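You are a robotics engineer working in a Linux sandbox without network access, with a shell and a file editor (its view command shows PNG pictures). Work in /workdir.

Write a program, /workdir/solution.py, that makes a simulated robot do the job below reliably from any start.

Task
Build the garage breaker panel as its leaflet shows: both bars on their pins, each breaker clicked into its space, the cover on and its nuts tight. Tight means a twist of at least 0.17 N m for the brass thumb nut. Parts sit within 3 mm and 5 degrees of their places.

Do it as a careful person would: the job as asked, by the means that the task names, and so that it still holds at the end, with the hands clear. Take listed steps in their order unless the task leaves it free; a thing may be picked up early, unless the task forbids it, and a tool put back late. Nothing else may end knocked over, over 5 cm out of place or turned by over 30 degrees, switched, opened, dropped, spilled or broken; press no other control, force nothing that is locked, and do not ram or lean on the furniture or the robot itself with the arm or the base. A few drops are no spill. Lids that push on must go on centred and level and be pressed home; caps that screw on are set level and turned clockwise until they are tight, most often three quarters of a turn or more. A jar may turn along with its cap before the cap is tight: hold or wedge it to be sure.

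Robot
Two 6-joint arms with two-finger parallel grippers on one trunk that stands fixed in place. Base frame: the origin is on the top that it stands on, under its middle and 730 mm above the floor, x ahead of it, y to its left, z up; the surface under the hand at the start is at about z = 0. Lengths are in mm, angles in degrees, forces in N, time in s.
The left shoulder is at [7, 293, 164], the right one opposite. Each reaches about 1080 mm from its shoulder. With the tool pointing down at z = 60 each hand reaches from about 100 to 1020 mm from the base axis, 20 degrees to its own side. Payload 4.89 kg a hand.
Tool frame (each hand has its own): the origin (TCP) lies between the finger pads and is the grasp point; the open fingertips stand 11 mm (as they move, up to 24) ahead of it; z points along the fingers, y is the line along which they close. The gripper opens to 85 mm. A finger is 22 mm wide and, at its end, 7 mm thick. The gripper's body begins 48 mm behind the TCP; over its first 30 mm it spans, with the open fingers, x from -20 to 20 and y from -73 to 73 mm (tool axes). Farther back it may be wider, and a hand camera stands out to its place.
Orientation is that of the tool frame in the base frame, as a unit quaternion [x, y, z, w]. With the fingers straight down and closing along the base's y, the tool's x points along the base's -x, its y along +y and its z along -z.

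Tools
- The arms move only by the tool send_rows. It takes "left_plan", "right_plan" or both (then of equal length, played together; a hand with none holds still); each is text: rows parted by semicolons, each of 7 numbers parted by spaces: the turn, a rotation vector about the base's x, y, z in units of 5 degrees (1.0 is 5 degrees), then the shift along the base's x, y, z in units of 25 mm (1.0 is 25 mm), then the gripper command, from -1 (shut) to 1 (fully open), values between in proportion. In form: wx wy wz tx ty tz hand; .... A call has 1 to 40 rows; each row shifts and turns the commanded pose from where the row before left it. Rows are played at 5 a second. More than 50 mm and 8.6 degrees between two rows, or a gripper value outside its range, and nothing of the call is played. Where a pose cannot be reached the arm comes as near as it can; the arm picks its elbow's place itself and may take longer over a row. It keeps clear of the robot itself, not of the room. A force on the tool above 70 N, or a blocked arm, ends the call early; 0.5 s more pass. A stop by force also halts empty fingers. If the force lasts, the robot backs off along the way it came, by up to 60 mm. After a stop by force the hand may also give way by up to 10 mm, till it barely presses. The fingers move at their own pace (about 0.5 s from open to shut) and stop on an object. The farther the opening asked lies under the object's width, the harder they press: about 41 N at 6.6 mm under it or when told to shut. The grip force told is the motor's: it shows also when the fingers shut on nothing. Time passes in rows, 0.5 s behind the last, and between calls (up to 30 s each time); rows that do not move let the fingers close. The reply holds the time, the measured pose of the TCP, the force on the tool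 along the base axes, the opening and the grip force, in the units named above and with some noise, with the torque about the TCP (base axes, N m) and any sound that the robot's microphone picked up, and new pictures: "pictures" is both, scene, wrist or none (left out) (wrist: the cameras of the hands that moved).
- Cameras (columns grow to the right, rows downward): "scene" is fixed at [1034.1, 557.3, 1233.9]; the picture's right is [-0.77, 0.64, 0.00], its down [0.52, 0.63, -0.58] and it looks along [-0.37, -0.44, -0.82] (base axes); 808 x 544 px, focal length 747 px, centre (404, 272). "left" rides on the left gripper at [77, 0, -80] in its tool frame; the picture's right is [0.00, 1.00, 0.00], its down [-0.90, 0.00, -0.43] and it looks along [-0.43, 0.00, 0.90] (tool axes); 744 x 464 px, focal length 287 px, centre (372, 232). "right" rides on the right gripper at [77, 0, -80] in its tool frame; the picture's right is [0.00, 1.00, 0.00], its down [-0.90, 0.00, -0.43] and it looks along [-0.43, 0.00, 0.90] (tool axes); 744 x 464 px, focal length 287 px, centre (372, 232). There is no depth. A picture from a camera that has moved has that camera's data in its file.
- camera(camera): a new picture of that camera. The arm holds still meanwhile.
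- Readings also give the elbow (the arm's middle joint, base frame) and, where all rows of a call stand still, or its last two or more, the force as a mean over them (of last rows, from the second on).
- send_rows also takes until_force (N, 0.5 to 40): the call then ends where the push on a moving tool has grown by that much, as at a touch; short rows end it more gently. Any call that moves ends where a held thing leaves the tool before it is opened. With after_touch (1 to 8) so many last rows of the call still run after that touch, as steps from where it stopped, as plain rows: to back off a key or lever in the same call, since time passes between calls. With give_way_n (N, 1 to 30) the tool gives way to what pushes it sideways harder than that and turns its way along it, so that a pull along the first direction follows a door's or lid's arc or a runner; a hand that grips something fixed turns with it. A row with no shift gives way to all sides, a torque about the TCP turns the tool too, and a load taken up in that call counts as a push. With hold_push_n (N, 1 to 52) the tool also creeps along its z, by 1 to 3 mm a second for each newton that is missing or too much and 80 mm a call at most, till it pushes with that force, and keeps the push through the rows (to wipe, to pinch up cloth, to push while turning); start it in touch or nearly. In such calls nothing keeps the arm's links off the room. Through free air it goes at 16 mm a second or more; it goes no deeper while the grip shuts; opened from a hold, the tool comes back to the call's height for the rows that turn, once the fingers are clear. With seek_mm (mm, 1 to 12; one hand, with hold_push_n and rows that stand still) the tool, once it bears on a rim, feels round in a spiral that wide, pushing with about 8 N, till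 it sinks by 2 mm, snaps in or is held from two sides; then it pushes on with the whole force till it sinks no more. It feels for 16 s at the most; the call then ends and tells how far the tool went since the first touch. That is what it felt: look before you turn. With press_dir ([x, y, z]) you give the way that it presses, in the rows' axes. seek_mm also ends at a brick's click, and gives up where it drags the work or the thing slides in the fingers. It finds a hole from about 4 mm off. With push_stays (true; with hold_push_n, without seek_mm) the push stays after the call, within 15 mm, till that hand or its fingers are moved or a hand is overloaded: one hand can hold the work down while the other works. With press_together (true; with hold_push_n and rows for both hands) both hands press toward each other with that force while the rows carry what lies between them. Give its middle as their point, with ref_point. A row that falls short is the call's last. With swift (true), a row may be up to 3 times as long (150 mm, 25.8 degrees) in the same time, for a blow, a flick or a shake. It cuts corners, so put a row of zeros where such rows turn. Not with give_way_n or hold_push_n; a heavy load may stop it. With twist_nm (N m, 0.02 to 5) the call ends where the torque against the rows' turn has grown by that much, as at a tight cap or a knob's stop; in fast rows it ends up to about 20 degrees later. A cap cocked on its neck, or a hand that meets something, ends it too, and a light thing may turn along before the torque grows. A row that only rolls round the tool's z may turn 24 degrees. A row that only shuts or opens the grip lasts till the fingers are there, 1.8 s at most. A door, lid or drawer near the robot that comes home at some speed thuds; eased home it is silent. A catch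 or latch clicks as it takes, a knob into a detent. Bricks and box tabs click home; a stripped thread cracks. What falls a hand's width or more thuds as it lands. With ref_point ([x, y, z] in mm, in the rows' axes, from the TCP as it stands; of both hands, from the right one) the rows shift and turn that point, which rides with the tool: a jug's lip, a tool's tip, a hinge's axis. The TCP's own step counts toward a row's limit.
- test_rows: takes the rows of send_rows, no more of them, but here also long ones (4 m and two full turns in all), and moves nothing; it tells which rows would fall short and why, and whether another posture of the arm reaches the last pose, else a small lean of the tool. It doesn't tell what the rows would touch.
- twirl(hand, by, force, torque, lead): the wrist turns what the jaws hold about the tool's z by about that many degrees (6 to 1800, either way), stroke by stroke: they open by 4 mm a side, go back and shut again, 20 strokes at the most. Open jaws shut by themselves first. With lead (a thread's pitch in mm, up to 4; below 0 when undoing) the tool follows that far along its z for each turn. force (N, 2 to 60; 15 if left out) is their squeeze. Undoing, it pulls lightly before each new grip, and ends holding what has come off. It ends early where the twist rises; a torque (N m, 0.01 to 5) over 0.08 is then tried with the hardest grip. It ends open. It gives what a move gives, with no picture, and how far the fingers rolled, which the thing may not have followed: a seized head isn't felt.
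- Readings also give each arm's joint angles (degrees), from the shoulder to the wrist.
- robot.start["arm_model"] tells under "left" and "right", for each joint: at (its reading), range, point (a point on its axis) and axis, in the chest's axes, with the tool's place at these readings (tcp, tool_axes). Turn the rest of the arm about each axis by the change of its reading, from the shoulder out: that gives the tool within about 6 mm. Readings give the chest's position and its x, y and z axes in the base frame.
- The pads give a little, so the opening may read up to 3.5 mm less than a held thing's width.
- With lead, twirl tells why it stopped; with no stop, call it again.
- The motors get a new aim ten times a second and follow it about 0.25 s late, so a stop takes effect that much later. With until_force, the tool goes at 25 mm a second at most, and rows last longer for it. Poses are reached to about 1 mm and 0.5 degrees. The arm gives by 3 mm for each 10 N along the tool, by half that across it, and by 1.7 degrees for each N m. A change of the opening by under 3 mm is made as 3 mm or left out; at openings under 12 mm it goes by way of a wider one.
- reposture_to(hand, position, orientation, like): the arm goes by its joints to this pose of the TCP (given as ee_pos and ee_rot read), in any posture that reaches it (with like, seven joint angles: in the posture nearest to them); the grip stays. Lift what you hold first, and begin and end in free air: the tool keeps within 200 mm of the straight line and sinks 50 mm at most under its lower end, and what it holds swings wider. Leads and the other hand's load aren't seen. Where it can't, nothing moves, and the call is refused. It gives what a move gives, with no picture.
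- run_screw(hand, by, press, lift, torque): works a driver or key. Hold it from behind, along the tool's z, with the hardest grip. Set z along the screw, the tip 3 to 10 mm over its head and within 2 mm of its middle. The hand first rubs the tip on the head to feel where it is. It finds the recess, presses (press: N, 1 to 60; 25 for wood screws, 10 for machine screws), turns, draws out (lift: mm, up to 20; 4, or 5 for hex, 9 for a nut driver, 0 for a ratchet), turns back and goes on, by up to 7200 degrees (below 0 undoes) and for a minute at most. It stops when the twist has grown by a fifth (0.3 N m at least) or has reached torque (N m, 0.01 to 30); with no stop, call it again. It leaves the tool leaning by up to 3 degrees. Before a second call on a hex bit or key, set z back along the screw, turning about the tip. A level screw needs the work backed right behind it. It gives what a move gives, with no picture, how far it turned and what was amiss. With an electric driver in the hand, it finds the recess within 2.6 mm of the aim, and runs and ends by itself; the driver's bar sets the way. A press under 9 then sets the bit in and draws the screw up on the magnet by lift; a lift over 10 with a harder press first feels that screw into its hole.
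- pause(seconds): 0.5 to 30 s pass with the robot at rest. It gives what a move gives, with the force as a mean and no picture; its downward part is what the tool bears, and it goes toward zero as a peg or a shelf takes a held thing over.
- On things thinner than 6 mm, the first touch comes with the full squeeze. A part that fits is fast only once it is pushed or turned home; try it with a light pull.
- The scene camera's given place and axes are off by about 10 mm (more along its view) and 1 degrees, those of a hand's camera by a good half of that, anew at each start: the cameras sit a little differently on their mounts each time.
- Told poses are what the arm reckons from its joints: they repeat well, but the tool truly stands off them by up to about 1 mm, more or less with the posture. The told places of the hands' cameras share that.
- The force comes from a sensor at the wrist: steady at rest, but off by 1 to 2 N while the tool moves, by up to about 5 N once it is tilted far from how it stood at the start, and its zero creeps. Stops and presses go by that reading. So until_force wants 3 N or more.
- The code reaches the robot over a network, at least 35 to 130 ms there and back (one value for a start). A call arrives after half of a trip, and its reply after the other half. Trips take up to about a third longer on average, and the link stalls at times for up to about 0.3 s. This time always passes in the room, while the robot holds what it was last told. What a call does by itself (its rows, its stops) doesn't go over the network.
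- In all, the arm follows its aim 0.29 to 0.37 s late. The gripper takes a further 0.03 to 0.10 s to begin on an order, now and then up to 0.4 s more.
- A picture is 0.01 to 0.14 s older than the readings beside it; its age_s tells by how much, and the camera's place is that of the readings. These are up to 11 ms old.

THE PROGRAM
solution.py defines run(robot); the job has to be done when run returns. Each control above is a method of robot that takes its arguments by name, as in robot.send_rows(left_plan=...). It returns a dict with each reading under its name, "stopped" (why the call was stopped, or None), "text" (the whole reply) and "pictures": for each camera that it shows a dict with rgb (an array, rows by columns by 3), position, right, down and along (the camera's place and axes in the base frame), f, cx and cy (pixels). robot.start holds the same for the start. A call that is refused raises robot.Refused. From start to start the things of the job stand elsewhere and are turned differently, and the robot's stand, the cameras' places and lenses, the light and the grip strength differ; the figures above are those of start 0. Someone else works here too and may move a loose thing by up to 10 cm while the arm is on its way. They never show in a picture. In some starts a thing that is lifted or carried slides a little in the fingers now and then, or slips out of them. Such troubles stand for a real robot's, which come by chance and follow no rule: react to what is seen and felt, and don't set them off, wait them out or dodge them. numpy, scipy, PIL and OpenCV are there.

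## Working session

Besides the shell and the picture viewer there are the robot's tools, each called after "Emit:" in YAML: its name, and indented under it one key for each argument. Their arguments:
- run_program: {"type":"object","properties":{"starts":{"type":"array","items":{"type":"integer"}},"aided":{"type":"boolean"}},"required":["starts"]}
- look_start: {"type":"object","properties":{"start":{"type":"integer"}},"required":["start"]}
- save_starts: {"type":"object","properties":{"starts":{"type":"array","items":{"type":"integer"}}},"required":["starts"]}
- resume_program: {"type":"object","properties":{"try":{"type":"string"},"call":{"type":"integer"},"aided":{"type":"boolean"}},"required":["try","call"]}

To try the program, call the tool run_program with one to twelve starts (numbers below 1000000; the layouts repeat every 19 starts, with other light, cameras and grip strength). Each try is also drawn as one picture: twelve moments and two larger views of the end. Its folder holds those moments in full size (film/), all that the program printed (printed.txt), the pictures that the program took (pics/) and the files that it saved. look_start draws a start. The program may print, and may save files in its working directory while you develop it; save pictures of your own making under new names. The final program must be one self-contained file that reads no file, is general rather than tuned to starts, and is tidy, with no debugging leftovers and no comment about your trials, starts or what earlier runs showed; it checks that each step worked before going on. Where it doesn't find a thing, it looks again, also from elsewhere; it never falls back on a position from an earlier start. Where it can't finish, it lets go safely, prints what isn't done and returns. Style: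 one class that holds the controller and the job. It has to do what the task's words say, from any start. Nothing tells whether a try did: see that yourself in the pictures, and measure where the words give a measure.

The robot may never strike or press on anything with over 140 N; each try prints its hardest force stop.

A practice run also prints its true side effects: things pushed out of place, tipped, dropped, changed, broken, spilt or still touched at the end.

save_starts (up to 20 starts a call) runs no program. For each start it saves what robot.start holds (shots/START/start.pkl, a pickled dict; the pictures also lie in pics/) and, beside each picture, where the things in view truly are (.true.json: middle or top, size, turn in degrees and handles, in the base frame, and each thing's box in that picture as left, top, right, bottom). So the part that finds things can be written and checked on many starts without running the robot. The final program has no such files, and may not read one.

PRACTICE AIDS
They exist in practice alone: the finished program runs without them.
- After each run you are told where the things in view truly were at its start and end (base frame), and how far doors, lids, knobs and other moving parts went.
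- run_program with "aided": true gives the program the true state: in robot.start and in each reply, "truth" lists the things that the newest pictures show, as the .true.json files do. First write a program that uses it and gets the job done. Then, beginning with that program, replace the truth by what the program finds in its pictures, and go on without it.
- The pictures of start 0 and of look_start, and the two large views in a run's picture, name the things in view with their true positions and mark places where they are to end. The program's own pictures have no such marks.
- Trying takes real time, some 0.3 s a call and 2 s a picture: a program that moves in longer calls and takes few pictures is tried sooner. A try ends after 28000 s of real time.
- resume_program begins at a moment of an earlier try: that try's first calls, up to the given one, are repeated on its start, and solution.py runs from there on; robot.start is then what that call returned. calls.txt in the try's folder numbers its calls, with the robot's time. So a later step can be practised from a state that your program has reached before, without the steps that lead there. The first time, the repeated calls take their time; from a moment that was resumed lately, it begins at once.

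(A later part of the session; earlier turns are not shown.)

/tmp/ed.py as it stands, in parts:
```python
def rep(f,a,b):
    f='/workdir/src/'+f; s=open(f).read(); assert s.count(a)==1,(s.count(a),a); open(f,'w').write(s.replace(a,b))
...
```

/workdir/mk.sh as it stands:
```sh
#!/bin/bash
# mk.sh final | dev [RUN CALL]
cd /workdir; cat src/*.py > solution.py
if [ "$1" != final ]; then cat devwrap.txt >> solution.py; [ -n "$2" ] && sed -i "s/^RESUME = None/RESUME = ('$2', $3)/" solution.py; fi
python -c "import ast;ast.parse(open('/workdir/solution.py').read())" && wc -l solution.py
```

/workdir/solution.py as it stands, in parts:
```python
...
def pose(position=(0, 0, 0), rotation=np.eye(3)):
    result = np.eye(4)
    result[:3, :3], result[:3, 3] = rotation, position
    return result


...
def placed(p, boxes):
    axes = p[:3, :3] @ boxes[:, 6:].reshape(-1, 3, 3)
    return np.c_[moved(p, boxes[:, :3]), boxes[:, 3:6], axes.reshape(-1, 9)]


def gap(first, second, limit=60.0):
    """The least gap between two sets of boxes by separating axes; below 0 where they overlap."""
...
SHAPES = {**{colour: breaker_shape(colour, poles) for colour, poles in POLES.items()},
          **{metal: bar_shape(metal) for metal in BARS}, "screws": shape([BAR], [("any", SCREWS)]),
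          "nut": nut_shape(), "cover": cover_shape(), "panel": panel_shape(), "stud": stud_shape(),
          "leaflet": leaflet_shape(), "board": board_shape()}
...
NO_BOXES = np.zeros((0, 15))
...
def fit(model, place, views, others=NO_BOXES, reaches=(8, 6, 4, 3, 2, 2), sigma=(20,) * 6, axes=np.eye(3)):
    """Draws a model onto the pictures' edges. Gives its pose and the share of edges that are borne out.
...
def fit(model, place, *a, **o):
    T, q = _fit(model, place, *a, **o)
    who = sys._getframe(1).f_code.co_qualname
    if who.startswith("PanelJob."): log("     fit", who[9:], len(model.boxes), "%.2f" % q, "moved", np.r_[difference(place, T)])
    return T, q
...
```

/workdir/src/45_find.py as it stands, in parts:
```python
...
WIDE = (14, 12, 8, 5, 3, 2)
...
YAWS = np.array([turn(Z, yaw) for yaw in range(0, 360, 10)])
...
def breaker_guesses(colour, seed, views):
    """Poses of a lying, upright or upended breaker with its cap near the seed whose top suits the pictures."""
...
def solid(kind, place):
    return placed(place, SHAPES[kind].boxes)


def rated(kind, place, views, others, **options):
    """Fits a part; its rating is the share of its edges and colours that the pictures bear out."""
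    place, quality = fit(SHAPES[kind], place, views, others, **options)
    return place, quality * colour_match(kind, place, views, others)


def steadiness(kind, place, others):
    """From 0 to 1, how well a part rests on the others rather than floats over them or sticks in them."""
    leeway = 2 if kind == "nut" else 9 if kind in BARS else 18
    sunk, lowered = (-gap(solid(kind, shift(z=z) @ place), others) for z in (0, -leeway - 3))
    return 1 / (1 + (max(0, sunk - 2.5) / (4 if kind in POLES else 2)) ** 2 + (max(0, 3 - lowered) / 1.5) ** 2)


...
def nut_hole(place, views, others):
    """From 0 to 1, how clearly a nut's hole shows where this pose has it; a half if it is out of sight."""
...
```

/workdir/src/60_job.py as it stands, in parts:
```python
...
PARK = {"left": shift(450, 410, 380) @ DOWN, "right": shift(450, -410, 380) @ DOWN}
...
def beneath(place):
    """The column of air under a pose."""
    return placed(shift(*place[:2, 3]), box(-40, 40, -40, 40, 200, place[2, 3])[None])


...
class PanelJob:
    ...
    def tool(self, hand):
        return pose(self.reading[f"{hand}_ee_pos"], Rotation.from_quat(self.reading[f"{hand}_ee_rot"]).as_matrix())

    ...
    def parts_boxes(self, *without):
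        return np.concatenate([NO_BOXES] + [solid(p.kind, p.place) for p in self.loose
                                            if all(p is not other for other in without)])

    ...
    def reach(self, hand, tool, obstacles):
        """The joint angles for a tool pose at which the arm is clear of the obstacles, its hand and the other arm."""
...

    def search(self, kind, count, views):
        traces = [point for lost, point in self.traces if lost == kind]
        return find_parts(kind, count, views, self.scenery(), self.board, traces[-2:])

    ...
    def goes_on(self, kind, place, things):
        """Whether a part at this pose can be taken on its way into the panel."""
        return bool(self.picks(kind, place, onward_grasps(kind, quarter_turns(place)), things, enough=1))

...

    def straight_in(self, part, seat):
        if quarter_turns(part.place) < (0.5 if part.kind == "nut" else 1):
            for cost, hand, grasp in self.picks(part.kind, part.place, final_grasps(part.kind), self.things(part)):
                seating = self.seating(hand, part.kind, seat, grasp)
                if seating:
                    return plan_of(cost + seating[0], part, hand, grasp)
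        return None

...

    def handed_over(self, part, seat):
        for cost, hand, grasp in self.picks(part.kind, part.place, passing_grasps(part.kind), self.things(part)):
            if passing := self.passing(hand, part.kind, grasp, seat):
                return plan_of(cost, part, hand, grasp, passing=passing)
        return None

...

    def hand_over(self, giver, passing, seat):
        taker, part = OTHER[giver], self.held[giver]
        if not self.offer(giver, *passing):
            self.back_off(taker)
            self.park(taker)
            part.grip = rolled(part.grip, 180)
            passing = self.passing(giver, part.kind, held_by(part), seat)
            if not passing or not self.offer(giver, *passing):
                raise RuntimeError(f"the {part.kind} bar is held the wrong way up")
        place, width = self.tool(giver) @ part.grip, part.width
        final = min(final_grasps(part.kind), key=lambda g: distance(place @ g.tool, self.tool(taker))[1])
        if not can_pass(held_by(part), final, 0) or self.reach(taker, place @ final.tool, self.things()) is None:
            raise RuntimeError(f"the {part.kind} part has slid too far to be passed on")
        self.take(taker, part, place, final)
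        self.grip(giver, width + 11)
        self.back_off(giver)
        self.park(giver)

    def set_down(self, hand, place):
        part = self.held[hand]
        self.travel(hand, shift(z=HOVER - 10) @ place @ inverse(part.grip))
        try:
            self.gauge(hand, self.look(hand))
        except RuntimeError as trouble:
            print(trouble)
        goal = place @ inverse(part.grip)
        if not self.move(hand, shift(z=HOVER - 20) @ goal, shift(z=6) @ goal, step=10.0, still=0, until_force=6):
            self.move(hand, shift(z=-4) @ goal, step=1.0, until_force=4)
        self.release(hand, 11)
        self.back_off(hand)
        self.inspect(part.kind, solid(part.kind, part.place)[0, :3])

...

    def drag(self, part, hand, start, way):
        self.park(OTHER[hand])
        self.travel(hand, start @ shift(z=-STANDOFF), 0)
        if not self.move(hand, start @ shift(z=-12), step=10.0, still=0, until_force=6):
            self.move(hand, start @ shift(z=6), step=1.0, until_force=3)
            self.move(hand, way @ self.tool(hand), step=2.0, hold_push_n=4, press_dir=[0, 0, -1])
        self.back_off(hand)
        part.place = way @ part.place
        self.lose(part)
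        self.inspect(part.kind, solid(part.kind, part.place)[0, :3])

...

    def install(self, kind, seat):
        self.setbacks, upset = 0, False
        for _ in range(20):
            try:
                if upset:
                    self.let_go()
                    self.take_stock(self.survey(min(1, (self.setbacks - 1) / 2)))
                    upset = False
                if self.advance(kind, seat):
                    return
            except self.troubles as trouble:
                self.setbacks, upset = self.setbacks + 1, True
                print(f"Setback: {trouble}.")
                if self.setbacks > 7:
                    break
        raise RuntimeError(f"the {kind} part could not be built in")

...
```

```bash
cd /workdir && awk 'length>120 {print FILENAME":"FNR": "length": "$0}' src/*.py; cat src/20_view.py src/40_fit.py; python -m pyflakes --version; python -m pylint --version
```

```text
src/45_find.py:147: 122:                 ranked += [(row.max(), pose(seed + offsets[row.argmax()]) @ yaw @ place) for row, yaw in zip(score, YAWS)]
src/45_find.py:216: 121:     rough = [rated(colour, guess, views, others, reaches=(7, 5, 4, 3)) for guess in breaker_guesses(colour, seed, views)]
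src/45_find.py:248: 123:         return place, quality * (0.3 + 0.9 * nut_hole(place, views, others)) * steadiness("nut", place, others) ** firmness
src/45_find.py:280: 123:     return fit(SHAPES["screws"], place, [view], reaches=(3, 2, 2), sigma=(1, 1) + (0.01,) * 4, axes=place[:3, :3])[1] > 0.1
src/45_find.py:362: 121:         fits = [resting(kind, shift(z=height) @ spot, views, others, reaches=WIDE + (2, 2)) for height in (8, 25, 66, 85)
src/50_grasps.py:91: 122:                 cost = extra + 3 * (1 - covered) + lever / 15 + 0.6 * (angle % 90 > 0) + abs(side) / (6 if margin else 30)
src/60_job.py:43: 133:                                    placed(PARK[hand], sweep(OPEN, OPEN, 0)), beneath(PARK[hand])] for hand, arm in self.arms.items()}
src/60_job.py:84: 121:         return np.concatenate([placed(*entry) for entry in fixed if entry[0] is not None] + [self.parts_boxes(*without)])
src/60_job.py:347: 122:         others = np.concatenate([self.parts_boxes(), solid(part.kind, self.tool(hand) @ part.grip) if part else NO_BOXES])
src/60_job.py:545: 124:                     and abs(gap(placed(way, body), self.ground)) < 3 and self.goes_on(part.kind, way @ part.place, things)):
src/60_job.py:729: 122:             if strain is not None and gap(fingers, things) > 10 and self.reach(hand, end, self.parts_boxes()) is not None:
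src/60_job.py:788: 121:         """Goes back to a part that lies in its seat, and presses a breaker home. Gives the hand and the seat as seen."""


# ---------------------------------------------------------------- pictures

CORNERS = np.array(list(itertools.product((-1, 1), repeat=3)))


def corners(boxes):
    axes = boxes[:, 6:].reshape(-1, 3, 3)
    return boxes[:, None, :3] + (CORNERS * boxes[:, None, 3:6]) @ axes.transpose(0, 2, 1)


def take_view(picture, hand, robot_boxes):
    """A hand camera's picture with its told pose and the robot's parts that may block it."""
    axes = Rotation.from_matrix(np.array([picture[k] for k in ("right", "down", "along")]).T).as_matrix()
    view = SimpleNamespace(hand=hand, rgb=np.array(picture["rgb"], np.uint8), f=picture["f"],
                           centre=np.array([picture["cx"], picture["cy"]]) - 0.5,
                           told=pose(picture["position"], axes))
    view.smooth = cv2.GaussianBlur(view.rgb.astype(np.float32), (0, 0), 0.6)
    view.robot = robot_boxes[(moved(inverse(view.told), corners(robot_boxes))[..., 2] > 5).all(1)]
    return view


def mount_view(view, mount, wood):
    """Corrects the camera's pose, masks the robot, and fits the wood's tones to this picture's brightness."""
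    view.camera, view.maps = view.told @ mount, {}
    view.free = np.ones(view.rgb.shape[:2], np.uint8)
    for outline in project(view, corners(view.robot)):
        cv2.fillConvexPoly(view.free, cv2.convexHull(outline.astype(np.int32)), 0)
    every = tones(view.smooth[::4, ::4][view.free[::4, ::4] > 0])
    like = every[(np.linalg.norm(every[:, :2] - wood[:2], axis=1) < 0.1) & (every[:, 2] > wood[2] - 0.9)]
    view.wood = np.median(np.r_[like, [wood] * 300], axis=0)
    return view


def wood_tones(views):
    """The colour standard of one camera: the tones of the wood, which is the warmer half of the bench."""
    bench, seen = lattice(250, 750, -400, 400, 0, 0, counts=(51, 81, 1)), []
    for view in views:
        pixels = project(view, bench)
        column, row = pixels[within(view, pixels)].astype(int).T
        seen.append(view.smooth[row, column][view.free[row, column] > 0])
    every = tones(np.concatenate(seen))
    warmth = every[:, 0] - every[:, 1]
    wood = np.median(every[warmth > np.median(warmth)], axis=0)
    for _ in range(3):
        wood = np.median(every[np.linalg.norm(every[:, :2] - wood[:2], axis=1) < 0.1], axis=0)
    return wood


def project(view, points):
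    local = (points - view.camera[:3, 3]) @ view.camera[:3, :3]
    return local[..., :2] * view.f / np.maximum(local[..., 2:], 1.0) + view.centre


def camera_rays(view, pixels):
    return unit(np.c_[(pixels - view.centre) / view.f, np.ones(len(pixels))])


def within(view, pixels, border=3):
    return ((pixels > border) & (pixels < np.array(view.free.shape[::-1]) - 1 - border)).all(-1)


def sample(image, pixels):
    """The image at a table of pixels, interpolated."""
    return cv2.remap(image, pixels.astype(np.float32), None, cv2.INTER_LINEAR)


def tones(rgb):
    """Red and blue against green, and the brightness, as logarithms."""
    r, g, b = np.moveaxis(np.log(rgb + 6), -1, 0)
    return np.stack([r - g, b - g, g], -1)


# Each hue is a stretch in the plane of the first two tones, reckoned from the wood's.
HUES = {"wood": (-0.02, 0.04, 0.08, -0.12), "grey": (-0.22, 0.36, -0.14, 0.22),
        "brass": (0.03, -0.36, 0.2, -0.85), "yellow": (-0.15, -0.5, 0.0, -1.4),
        "copper": (0.3, -0.18, 0.85, -0.65), "red": (0.65, 0.2, 1.1, 0.05),
        "green": (-0.6, -0.08, -1.0, -0.22), "blue": (-0.5, 0.65, -0.95, 0.85)}


def hue_tables():
    grid = np.moveaxis(np.mgrid[-100:100, -100:100] / 50, 0, -1)
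    weights = {}
    for name, ends in HUES.items():
        start, way = np.array(ends[:2]), np.subtract(ends[2:], ends[:2])
        nearest = start + np.clip((grid - start) @ way / (way @ way), 0, 1)[..., None] * way
        weights[name] = np.exp(-np.linalg.norm(grid - nearest, axis=-1) / 0.04)
    tables = {name: weight / sum(weights.values()) for name, weight in weights.items()}
    tables.update(dark=tables["grey"], white=tables["grey"], silver=tables["grey"], thing=1 - tables["wood"],
                  brass=tables["brass"] + 0.7 * tables["yellow"], yellow=tables["yellow"] + 0.7 * tables["brass"],
                  glossy=0.45 + 0.55 * (tables["brass"] + 0.7 * tables["yellow"]), any=np.ones(grid.shape[:2]))
    return {name: table.astype(np.float32) for name, table in tables.items()}


HUE_TABLES = hue_tables()
BRIGHTNESS = {"dark": (-9, -0.45), "white": (-0.3, 9), "silver": (-0.65, 9)}


def likeness(view, rgb, paint):
    """How well colours seen in a view suit a paint, from 0 to 1."""
    tone = tones(rgb) - view.wood
    cell = np.clip(tone[..., :2] * 50 + 100.5, 0, 199).astype(int)
    result = HUE_TABLES[paint][cell[..., 0], cell[..., 1]]
    if paint == "dark":
        result = np.maximum(result, np.clip((-0.95 - tone[..., 2]) * 4, 0, 1) * (tone[..., 0] < 0.3))
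    if paint in BRIGHTNESS:
        low, high = BRIGHTNESS[paint]
        result = result * np.clip(0.5 + np.minimum(tone[..., 2] - low, high - tone[..., 2]) * 3, 0, 1)
    return result


def small_move(values):
    return pose(values[:3], Rotation.from_rotvec(values[3:], degrees=True).as_matrix())


def calibrate(views, landmarks=()):
    """How each camera sits on its mount.

    The rays to like features have to meet, most of them on the bench, and the edges of the landmarks
    (models with level poses) have to lie where the pictures show them.
    """
    sift = cv2.SIFT_create(1200, contrastThreshold=0.012, enable_precise_upscale=True)
    found = [sift.detectAndCompute(cv2.cvtColor(v.rgb, cv2.COLOR_RGB2GRAY), v.free) for v in views]
    rays = [camera_rays(v, cv2.KeyPoint_convert(keys)) for v, (keys, _) in zip(views, found)]
    pairs = []
    for i, j in itertools.combinations(range(len(views)), 2):
        if np.linalg.norm(views[i].told[:3, 3] - views[j].told[:3, 3]) > 60:
            matches = cv2.BFMatcher().knnMatch(found[i][1], found[j][1], k=2)
            pairs += [(i, j, *rays[i][a.queryIdx], *rays[j][a.trainIdx])
                      for a, b in matches if a.distance < 0.7 * b.distance]
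    pairs = np.array(pairs)
    edges = [(k, i, match_edges(model, place, view, *shown, 3)) for k, (model, place) in enumerate(landmarks)
             for i, view in enumerate(views) if len((shown := visible_edges(model, place, view, NO_BOXES))[0])]

    def mounts(values):
        return dict(zip(HANDS, map(small_move, values[:12].reshape(2, 6))))

    def meeting(cameras):
        first, second = cameras[pairs[:, 0].astype(int)], cameras[pairs[:, 1].astype(int)]
        a = np.einsum("nij,nj->ni", first[:, :3, :3], pairs[:, 2:5])
        b = np.einsum("nij,nj->ni", second[:, :3, :3], pairs[:, 5:8])
        between, normal = second[:, :3, 3] - first[:, :3, 3], np.cross(a, b)
        sine = np.linalg.norm(normal, axis=1) + 1e-6
        depth = (np.cross(between, b) * normal).sum(1) / sine ** 2
        return (between * normal).sum(1) / sine, first[:, 2, 3] + depth * a[:, 2], sine

    def errors(values, levels):
        mounted = mounts(values)
        cameras = np.array([view.told @ mounted[view.hand] for view in views])
        miss, height, sine = meeting(cameras)
        off = np.where(height < BOARD / 2, height, height - BOARD) * sine
        terms = [miss, off * levels, values[:12] * np.tile([0.15, 0.15, 0.15, 1.2, 1.2, 1.2], 2)]
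        for k, i, (offset, score, slopes) in edges:
            place, (x, y, yaw) = landmarks[k][1], values[12:].reshape(-1, 3)[k]
            seen = views[i].camera @ inverse(cameras[i]) @ place @ shift(x, y) @ turn(Z, yaw)
            terms.append(score * (offset - slopes @ np.r_[difference(place, seen)]))
        return np.concatenate(terms)

    values = np.zeros(12 + 3 * len(landmarks))
    miss, height, _ = meeting(np.array([view.told for view in views]))
    pairs = pairs[(abs(miss) < 25) & (height > -40) & (height < 120)]
    for scale, levels in ((4, 0), (1.5, 0), (0.7, 0), (1, 0.5), (0.6, 0.7)):
        values = least_squares(errors, values, args=(levels,), loss="cauchy", f_scale=scale, max_nfev=15).x
    return mounts(values)


# ---------------------------------------------------------------- fitting shapes to pictures

NO_BOXES = np.zeros((0, 15))


def visible_edges(model, place, view, others):
    """The numbers of the edge samples that a view shows, and which of them are creases."""
    eye = moved(inverse(place), view.camera[:3, 3])
    sight = unit(eye - model.edges[:, :3])
    first, second = (sight * model.edges[:, 6:9]).sum(1), (sight * model.edges[:, 9:12]).sum(1)
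    crease = (first > 0.05) & (second > 0.05)
    sharp = (model.edges[:, 6:9] * model.edges[:, 9:12]).sum(1) < 0.5
    points = moved(place, model.edges[:, :3])
    shown = np.nonzero(((first * second < 0) | (crease & sharp & model.creases))
                       & within(view, project(view, points)))[0]
    blockers = np.concatenate([placed(place, model.boxes), view.robot, others])
    shown = shown[~hidden(view.camera[:3, 3], points[shown], blockers)]
    return shown, crease[shown]


def match_edges(model, place, view, shown, crease, reach):
    """For each sample: how far the picture's edge lies off, how sure that is, and the slope by the pose."""
    rows = model.edges[shown]
    points = moved(place, rows[:, :3] - rows[:, 12:15])
    pixels = project(view, points)
    along = unit(project(view, points + 0.1 * rows[:, 3:6] @ place[:3, :3].T) - pixels)
    normal = along[:, ::-1] * (1, -1)
    out = project(view, points + 0.1 * rows[:, 12:15] @ place[:3, :3].T) - pixels
    normal *= np.where((normal * out).sum(1) < 0, -1, 1)[:, None]
    steps = np.arange(-reach - 2, reach + 3)
    spots = pixels[:, None] + steps[:, None] * normal[:, None]
    colours = sum(sample(view.smooth, spots + k * along[:, None]) for k in (-1, 0, 1)) / 3
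    inside = np.zeros(colours.shape[:2])
    for paint in set(model.paints[shown]):
        chosen = model.paints[shown] == paint
        inside[chosen] = likeness(view, colours[chosen], paint)
    slope = np.linalg.norm(colours[:, 2:] - colours[:, :-2], axis=2)
    before, middle, after = slope[:, :-2], slope[:, 1:-1], slope[:, 2:]
    contrast = middle / (np.linalg.norm(colours[:, 2:-2], axis=2) + 40)
    plain = (crease | np.isin(model.paints[shown], ("any", "wood")))[:, None]
    score = contrast ** 2 / (contrast ** 2 + 0.1 ** 2) * (middle >= before) * (middle > after)
    score *= (0.1 + 0.9 * np.maximum(inside[:, :-4], inside[:, 1:-3])) * np.where(plain, 0.8, 1 - 0.6 * inside[:, 4:])
    best = (score * np.exp(-(steps[2:-2] / reach) ** 2)).argmax(1)
    before, middle, after, score = (a[np.arange(len(best)), best] for a in (before, middle, after, score))
    offset = best - reach + np.clip(0.5 * (after - before) / np.maximum(2 * middle - before - after, 1e-3), -1, 1)
    depth = (points - view.camera[:3, 3]) @ view.camera[:3, 2]
    pull = np.c_[normal * view.f, -(normal * (pixels - view.centre)).sum(1)] @ view.camera[:3, :3].T / depth[:, None]
    return offset, score, np.c_[pull, np.radians(np.cross(points - place[:3, 3], pull))]


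def fit(model, place, views, others=NO_BOXES, reaches=(8, 6, 4, 3, 2, 2), sigma=(20,) * 6, axes=np.eye(3)):
    """Draws a model onto the pictures' edges. Gives its pose and the share of edges that are borne out.

    sigma tells how freely the pose may change: mm along and degrees about the given axes.
    """
    spread = np.kron(np.eye(2), axes) / sigma
    start, stiffness, quality = place, spread @ spread.T, 0.0
    for number, reach in enumerate(reaches):
        if number % 2 == 0:
            sights = [(view, *visible_edges(model, place, view, others)) for view in views]
        matches = [match_edges(model, place, *sight, reach) for sight in sights if len(sight[1])]
        if sum(len(m[0]) for m in matches) < 25:
            return place, 0.0
        offset, score, slopes = map(np.concatenate, zip(*matches))
        gone, step = np.r_[difference(start, place)], np.zeros(6)
        for _ in range(4):
            weight = score / (1 + ((offset - slopes @ step) / (0.3 * reach)) ** 2)
            step = np.linalg.solve(slopes.T @ (slopes * weight[:, None]) + stiffness,
                                   slopes.T @ (weight * offset) - stiffness @ gone)
        place = pose(place[:3, 3] + step[:3], small_move(step)[:3, :3] @ place[:3, :3])
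        quality = float(np.mean(score * np.exp(-((offset - slopes @ step) / 1.2) ** 2)))
    return place, quality
python3.13: No module named pyflakes
python3.13: No module named pylint
```

```bash
cd /workdir && cat > /tmp/t2.py <<'EOF'
from ed import *
F='45_find.py'
rep(F,'''                ranked += [(row.max(), pose(seed + offsets[row.argmax()]) @ yaw @ place) for row, yaw in zip(score, YAWS)]
''','''                ranked += [(row.max(), pose(seed + offsets[row.argmax()]) @ yaw @ place)
                           for row, yaw in zip(score, YAWS)]
''')
rep(F,'''    rough = [rated(colour, guess, views, others, reaches=(7, 5, 4, 3)) for guess in breaker_guesses(colour, seed, views)]
''','''    guesses = breaker_guesses(colour, seed, views)
    rough = [rated(colour, guess, views, others, reaches=(7, 5, 4, 3)) for guess in guesses]
''')
rep(F,'''        return place, quality * (0.3 + 0.9 * nut_hole(place, views, others)) * steadiness("nut", place, others) ** firmness
''','''        quality *= 0.3 + 0.9 * nut_hole(place, views, others)
        return place, quality * steadiness("nut", place, others) ** firmness
''')
rep(F,'''    return fit(SHAPES["screws"], place, [view], reaches=(3, 2, 2), sigma=(1, 1) + (0.01,) * 4, axes=place[:3, :3])[1] > 0.1
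''','''    _, quality = fit(SHAPES["screws"], place, [view], NO_BOXES, (3, 2, 2), (1, 1) + (0.01,) * 4, place[:3, :3])
    return quality > 0.1
''')
rep(F,'''reaches=WIDE + (2, 2)) for height in (8, 25, 66, 85)
''','''reaches=WIDE + (2, 2))
                for height in (8, 25, 66, 85)
''')
rep('50_grasps.py','''                cost = extra + 3 * (1 - covered) + lever / 15 + 0.6 * (angle % 90 > 0) + abs(side) / (6 if margin else 30)
''','''                cost = extra + 3 * (1 - covered) + lever / 15
                cost += 0.6 * (angle % 90 > 0) + abs(side) / (6 if margin else 30)
''')
F='60_job.py'
rep(F,'''beneath(PARK[hand])] for hand, arm in self.arms.items()}''','''beneath(PARK[hand])]
                       for hand, arm in self.arms.items()}''')
rep(F,'''        return np.concatenate([placed(*entry) for entry in fixed if entry[0] is not None] + [self.parts_boxes(*without)])
''','''        boxes = [placed(*entry) for entry in fixed if entry[0] is not None]
        return np.concatenate([*boxes, self.parts_boxes(*without)])
''')
rep(F,'''        others = np.concatenate([self.parts_boxes(), solid(part.kind, self.tool(hand) @ part.grip) if part else NO_BOXES])
''','''        others = np.r_[self.parts_boxes(), solid(part.kind, self.tool(hand) @ part.grip) if part else NO_BOXES]
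''')
rep(F,'''                    and abs(gap(placed(way, body), self.ground)) < 3 and self.goes_on(part.kind, way @ part.place, things)):
''','''                    and abs(gap(placed(way, body), self.ground)) < 3
                    and self.goes_on(part.kind, way @ part.place, things)):
''')
rep(F,'''            if strain is not None and gap(fingers, things) > 10 and self.reach(hand, end, self.parts_boxes()) is not None:
''','''            if (strain is not None and gap(fingers, things) > 10
                    and self.reach(hand, end, self.parts_boxes()) is not None):
''')
rep(F,'"""Goes back to a part that lies in its seat, and presses a breaker home. Gives the hand and the seat as seen."""','"""Goes back to a part that lies in its seat and presses a breaker home. Gives the hand and the seat as seen."""')
rep(F,'''    def drag(self, part, hand, start, way):
''','''    def drag(self, part, hand, start, way):
        """Sets the shut fingertips on a part, draws it along, and looks where it has come to lie."""
''')
rep(F,'''    def search(self, kind, count, views):
''','''    def search(self, kind, count, views):
        """Likely poses and ratings for parts of a kind that are not yet known."""
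''')
rep(F,'''    def hand_over(self, giver, passing, seat):
''','''    def hand_over(self, giver, passing, seat):
        """Passes the held part to the other hand. A bar that shows it no screws is offered the other way up."""
''')
rep(F,'''    def install(self, kind, seat):
''','''    def install(self, kind, seat):
        """Fills one seat. After each setback the hands are emptied and the bench is looked over anew."""
''')
rep(F,'''    def straight_in(self, part, seat):
''','''    def straight_in(self, part, seat):
        """A plan to take a part and set it in with the same hand."""
''')
rep(F,'''    def handed_over(self, part, seat):
''','''    def handed_over(self, part, seat):
        """A plan to take a part so that the other hand can take it over and set it in."""
''')
rep(F,'''    def set_down(self, hand, place):
''','''    def set_down(self, hand, place):
        """Leaves the held part at a pose on the bench, and looks how it has come to lie."""
''')
EOF
python - < /tmp/t2.py; awk 'length>120 {print FILENAME":"FNR": "length": "$0}' src/*.py; ./mk.sh dev && cat stress.txt >> solution.py; cat > /tmp/unused.py <<'EOF'
import ast,glob,re,collections
s=''.join(open(f).read() for f in sorted(glob.glob('/workdir/src/*.py')))
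t=ast.parse(s); words=collections.Counter(re.findall(r'\w+',s))
for n in ast.walk(t):
    if isinstance(n,ast.FunctionDef):
        if words[n.name]<2: print('unused def',n.name)
        loads={x.id for x in ast.walk(n) if isinstance(x,ast.Name) and isinstance(x.ctx,ast.Load)}
        for x in ast.walk(n):
            if isinstance(x,ast.Name) and isinstance(x.ctx,ast.Store) and x.id not in loads and x.id!='_': print('unused var',n.name,x.id)
        for a in n.args.args:
            if a.arg not in loads and a.arg!='self': print('unused arg',n.name,a.arg)
for n in t.body:
    if isinstance(n,ast.Assign):
        for x in ast.walk(n):
            if isinstance(x,ast.Name) and isinstance(x.ctx,ast.Store) and words[x.id]<2: print('unused const',x.id)
EOF
python - < /tmp/unused.py
```

```text
2175 solution.py
unused def run
unused def __init__
```

```bash
cd /workdir && sed -i 's/if plan.part.kind in BARS else (0.4, 0.2)/if plan.part.kind in (*BARS, "cover") else (0.3, 0.1)/' stress.txt && ./mk.sh dev && cat stress.txt >> solution.py; grep -n "chance =" solution.py
```

```text
2175 solution.py
2200:    chance = 0 if s.setbacks > 1 else (0.9, 0.3)[s.setbacks] if plan.part.kind in (*BARS, "cover") else (0.3, 0.1)[s.setbacks]
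```

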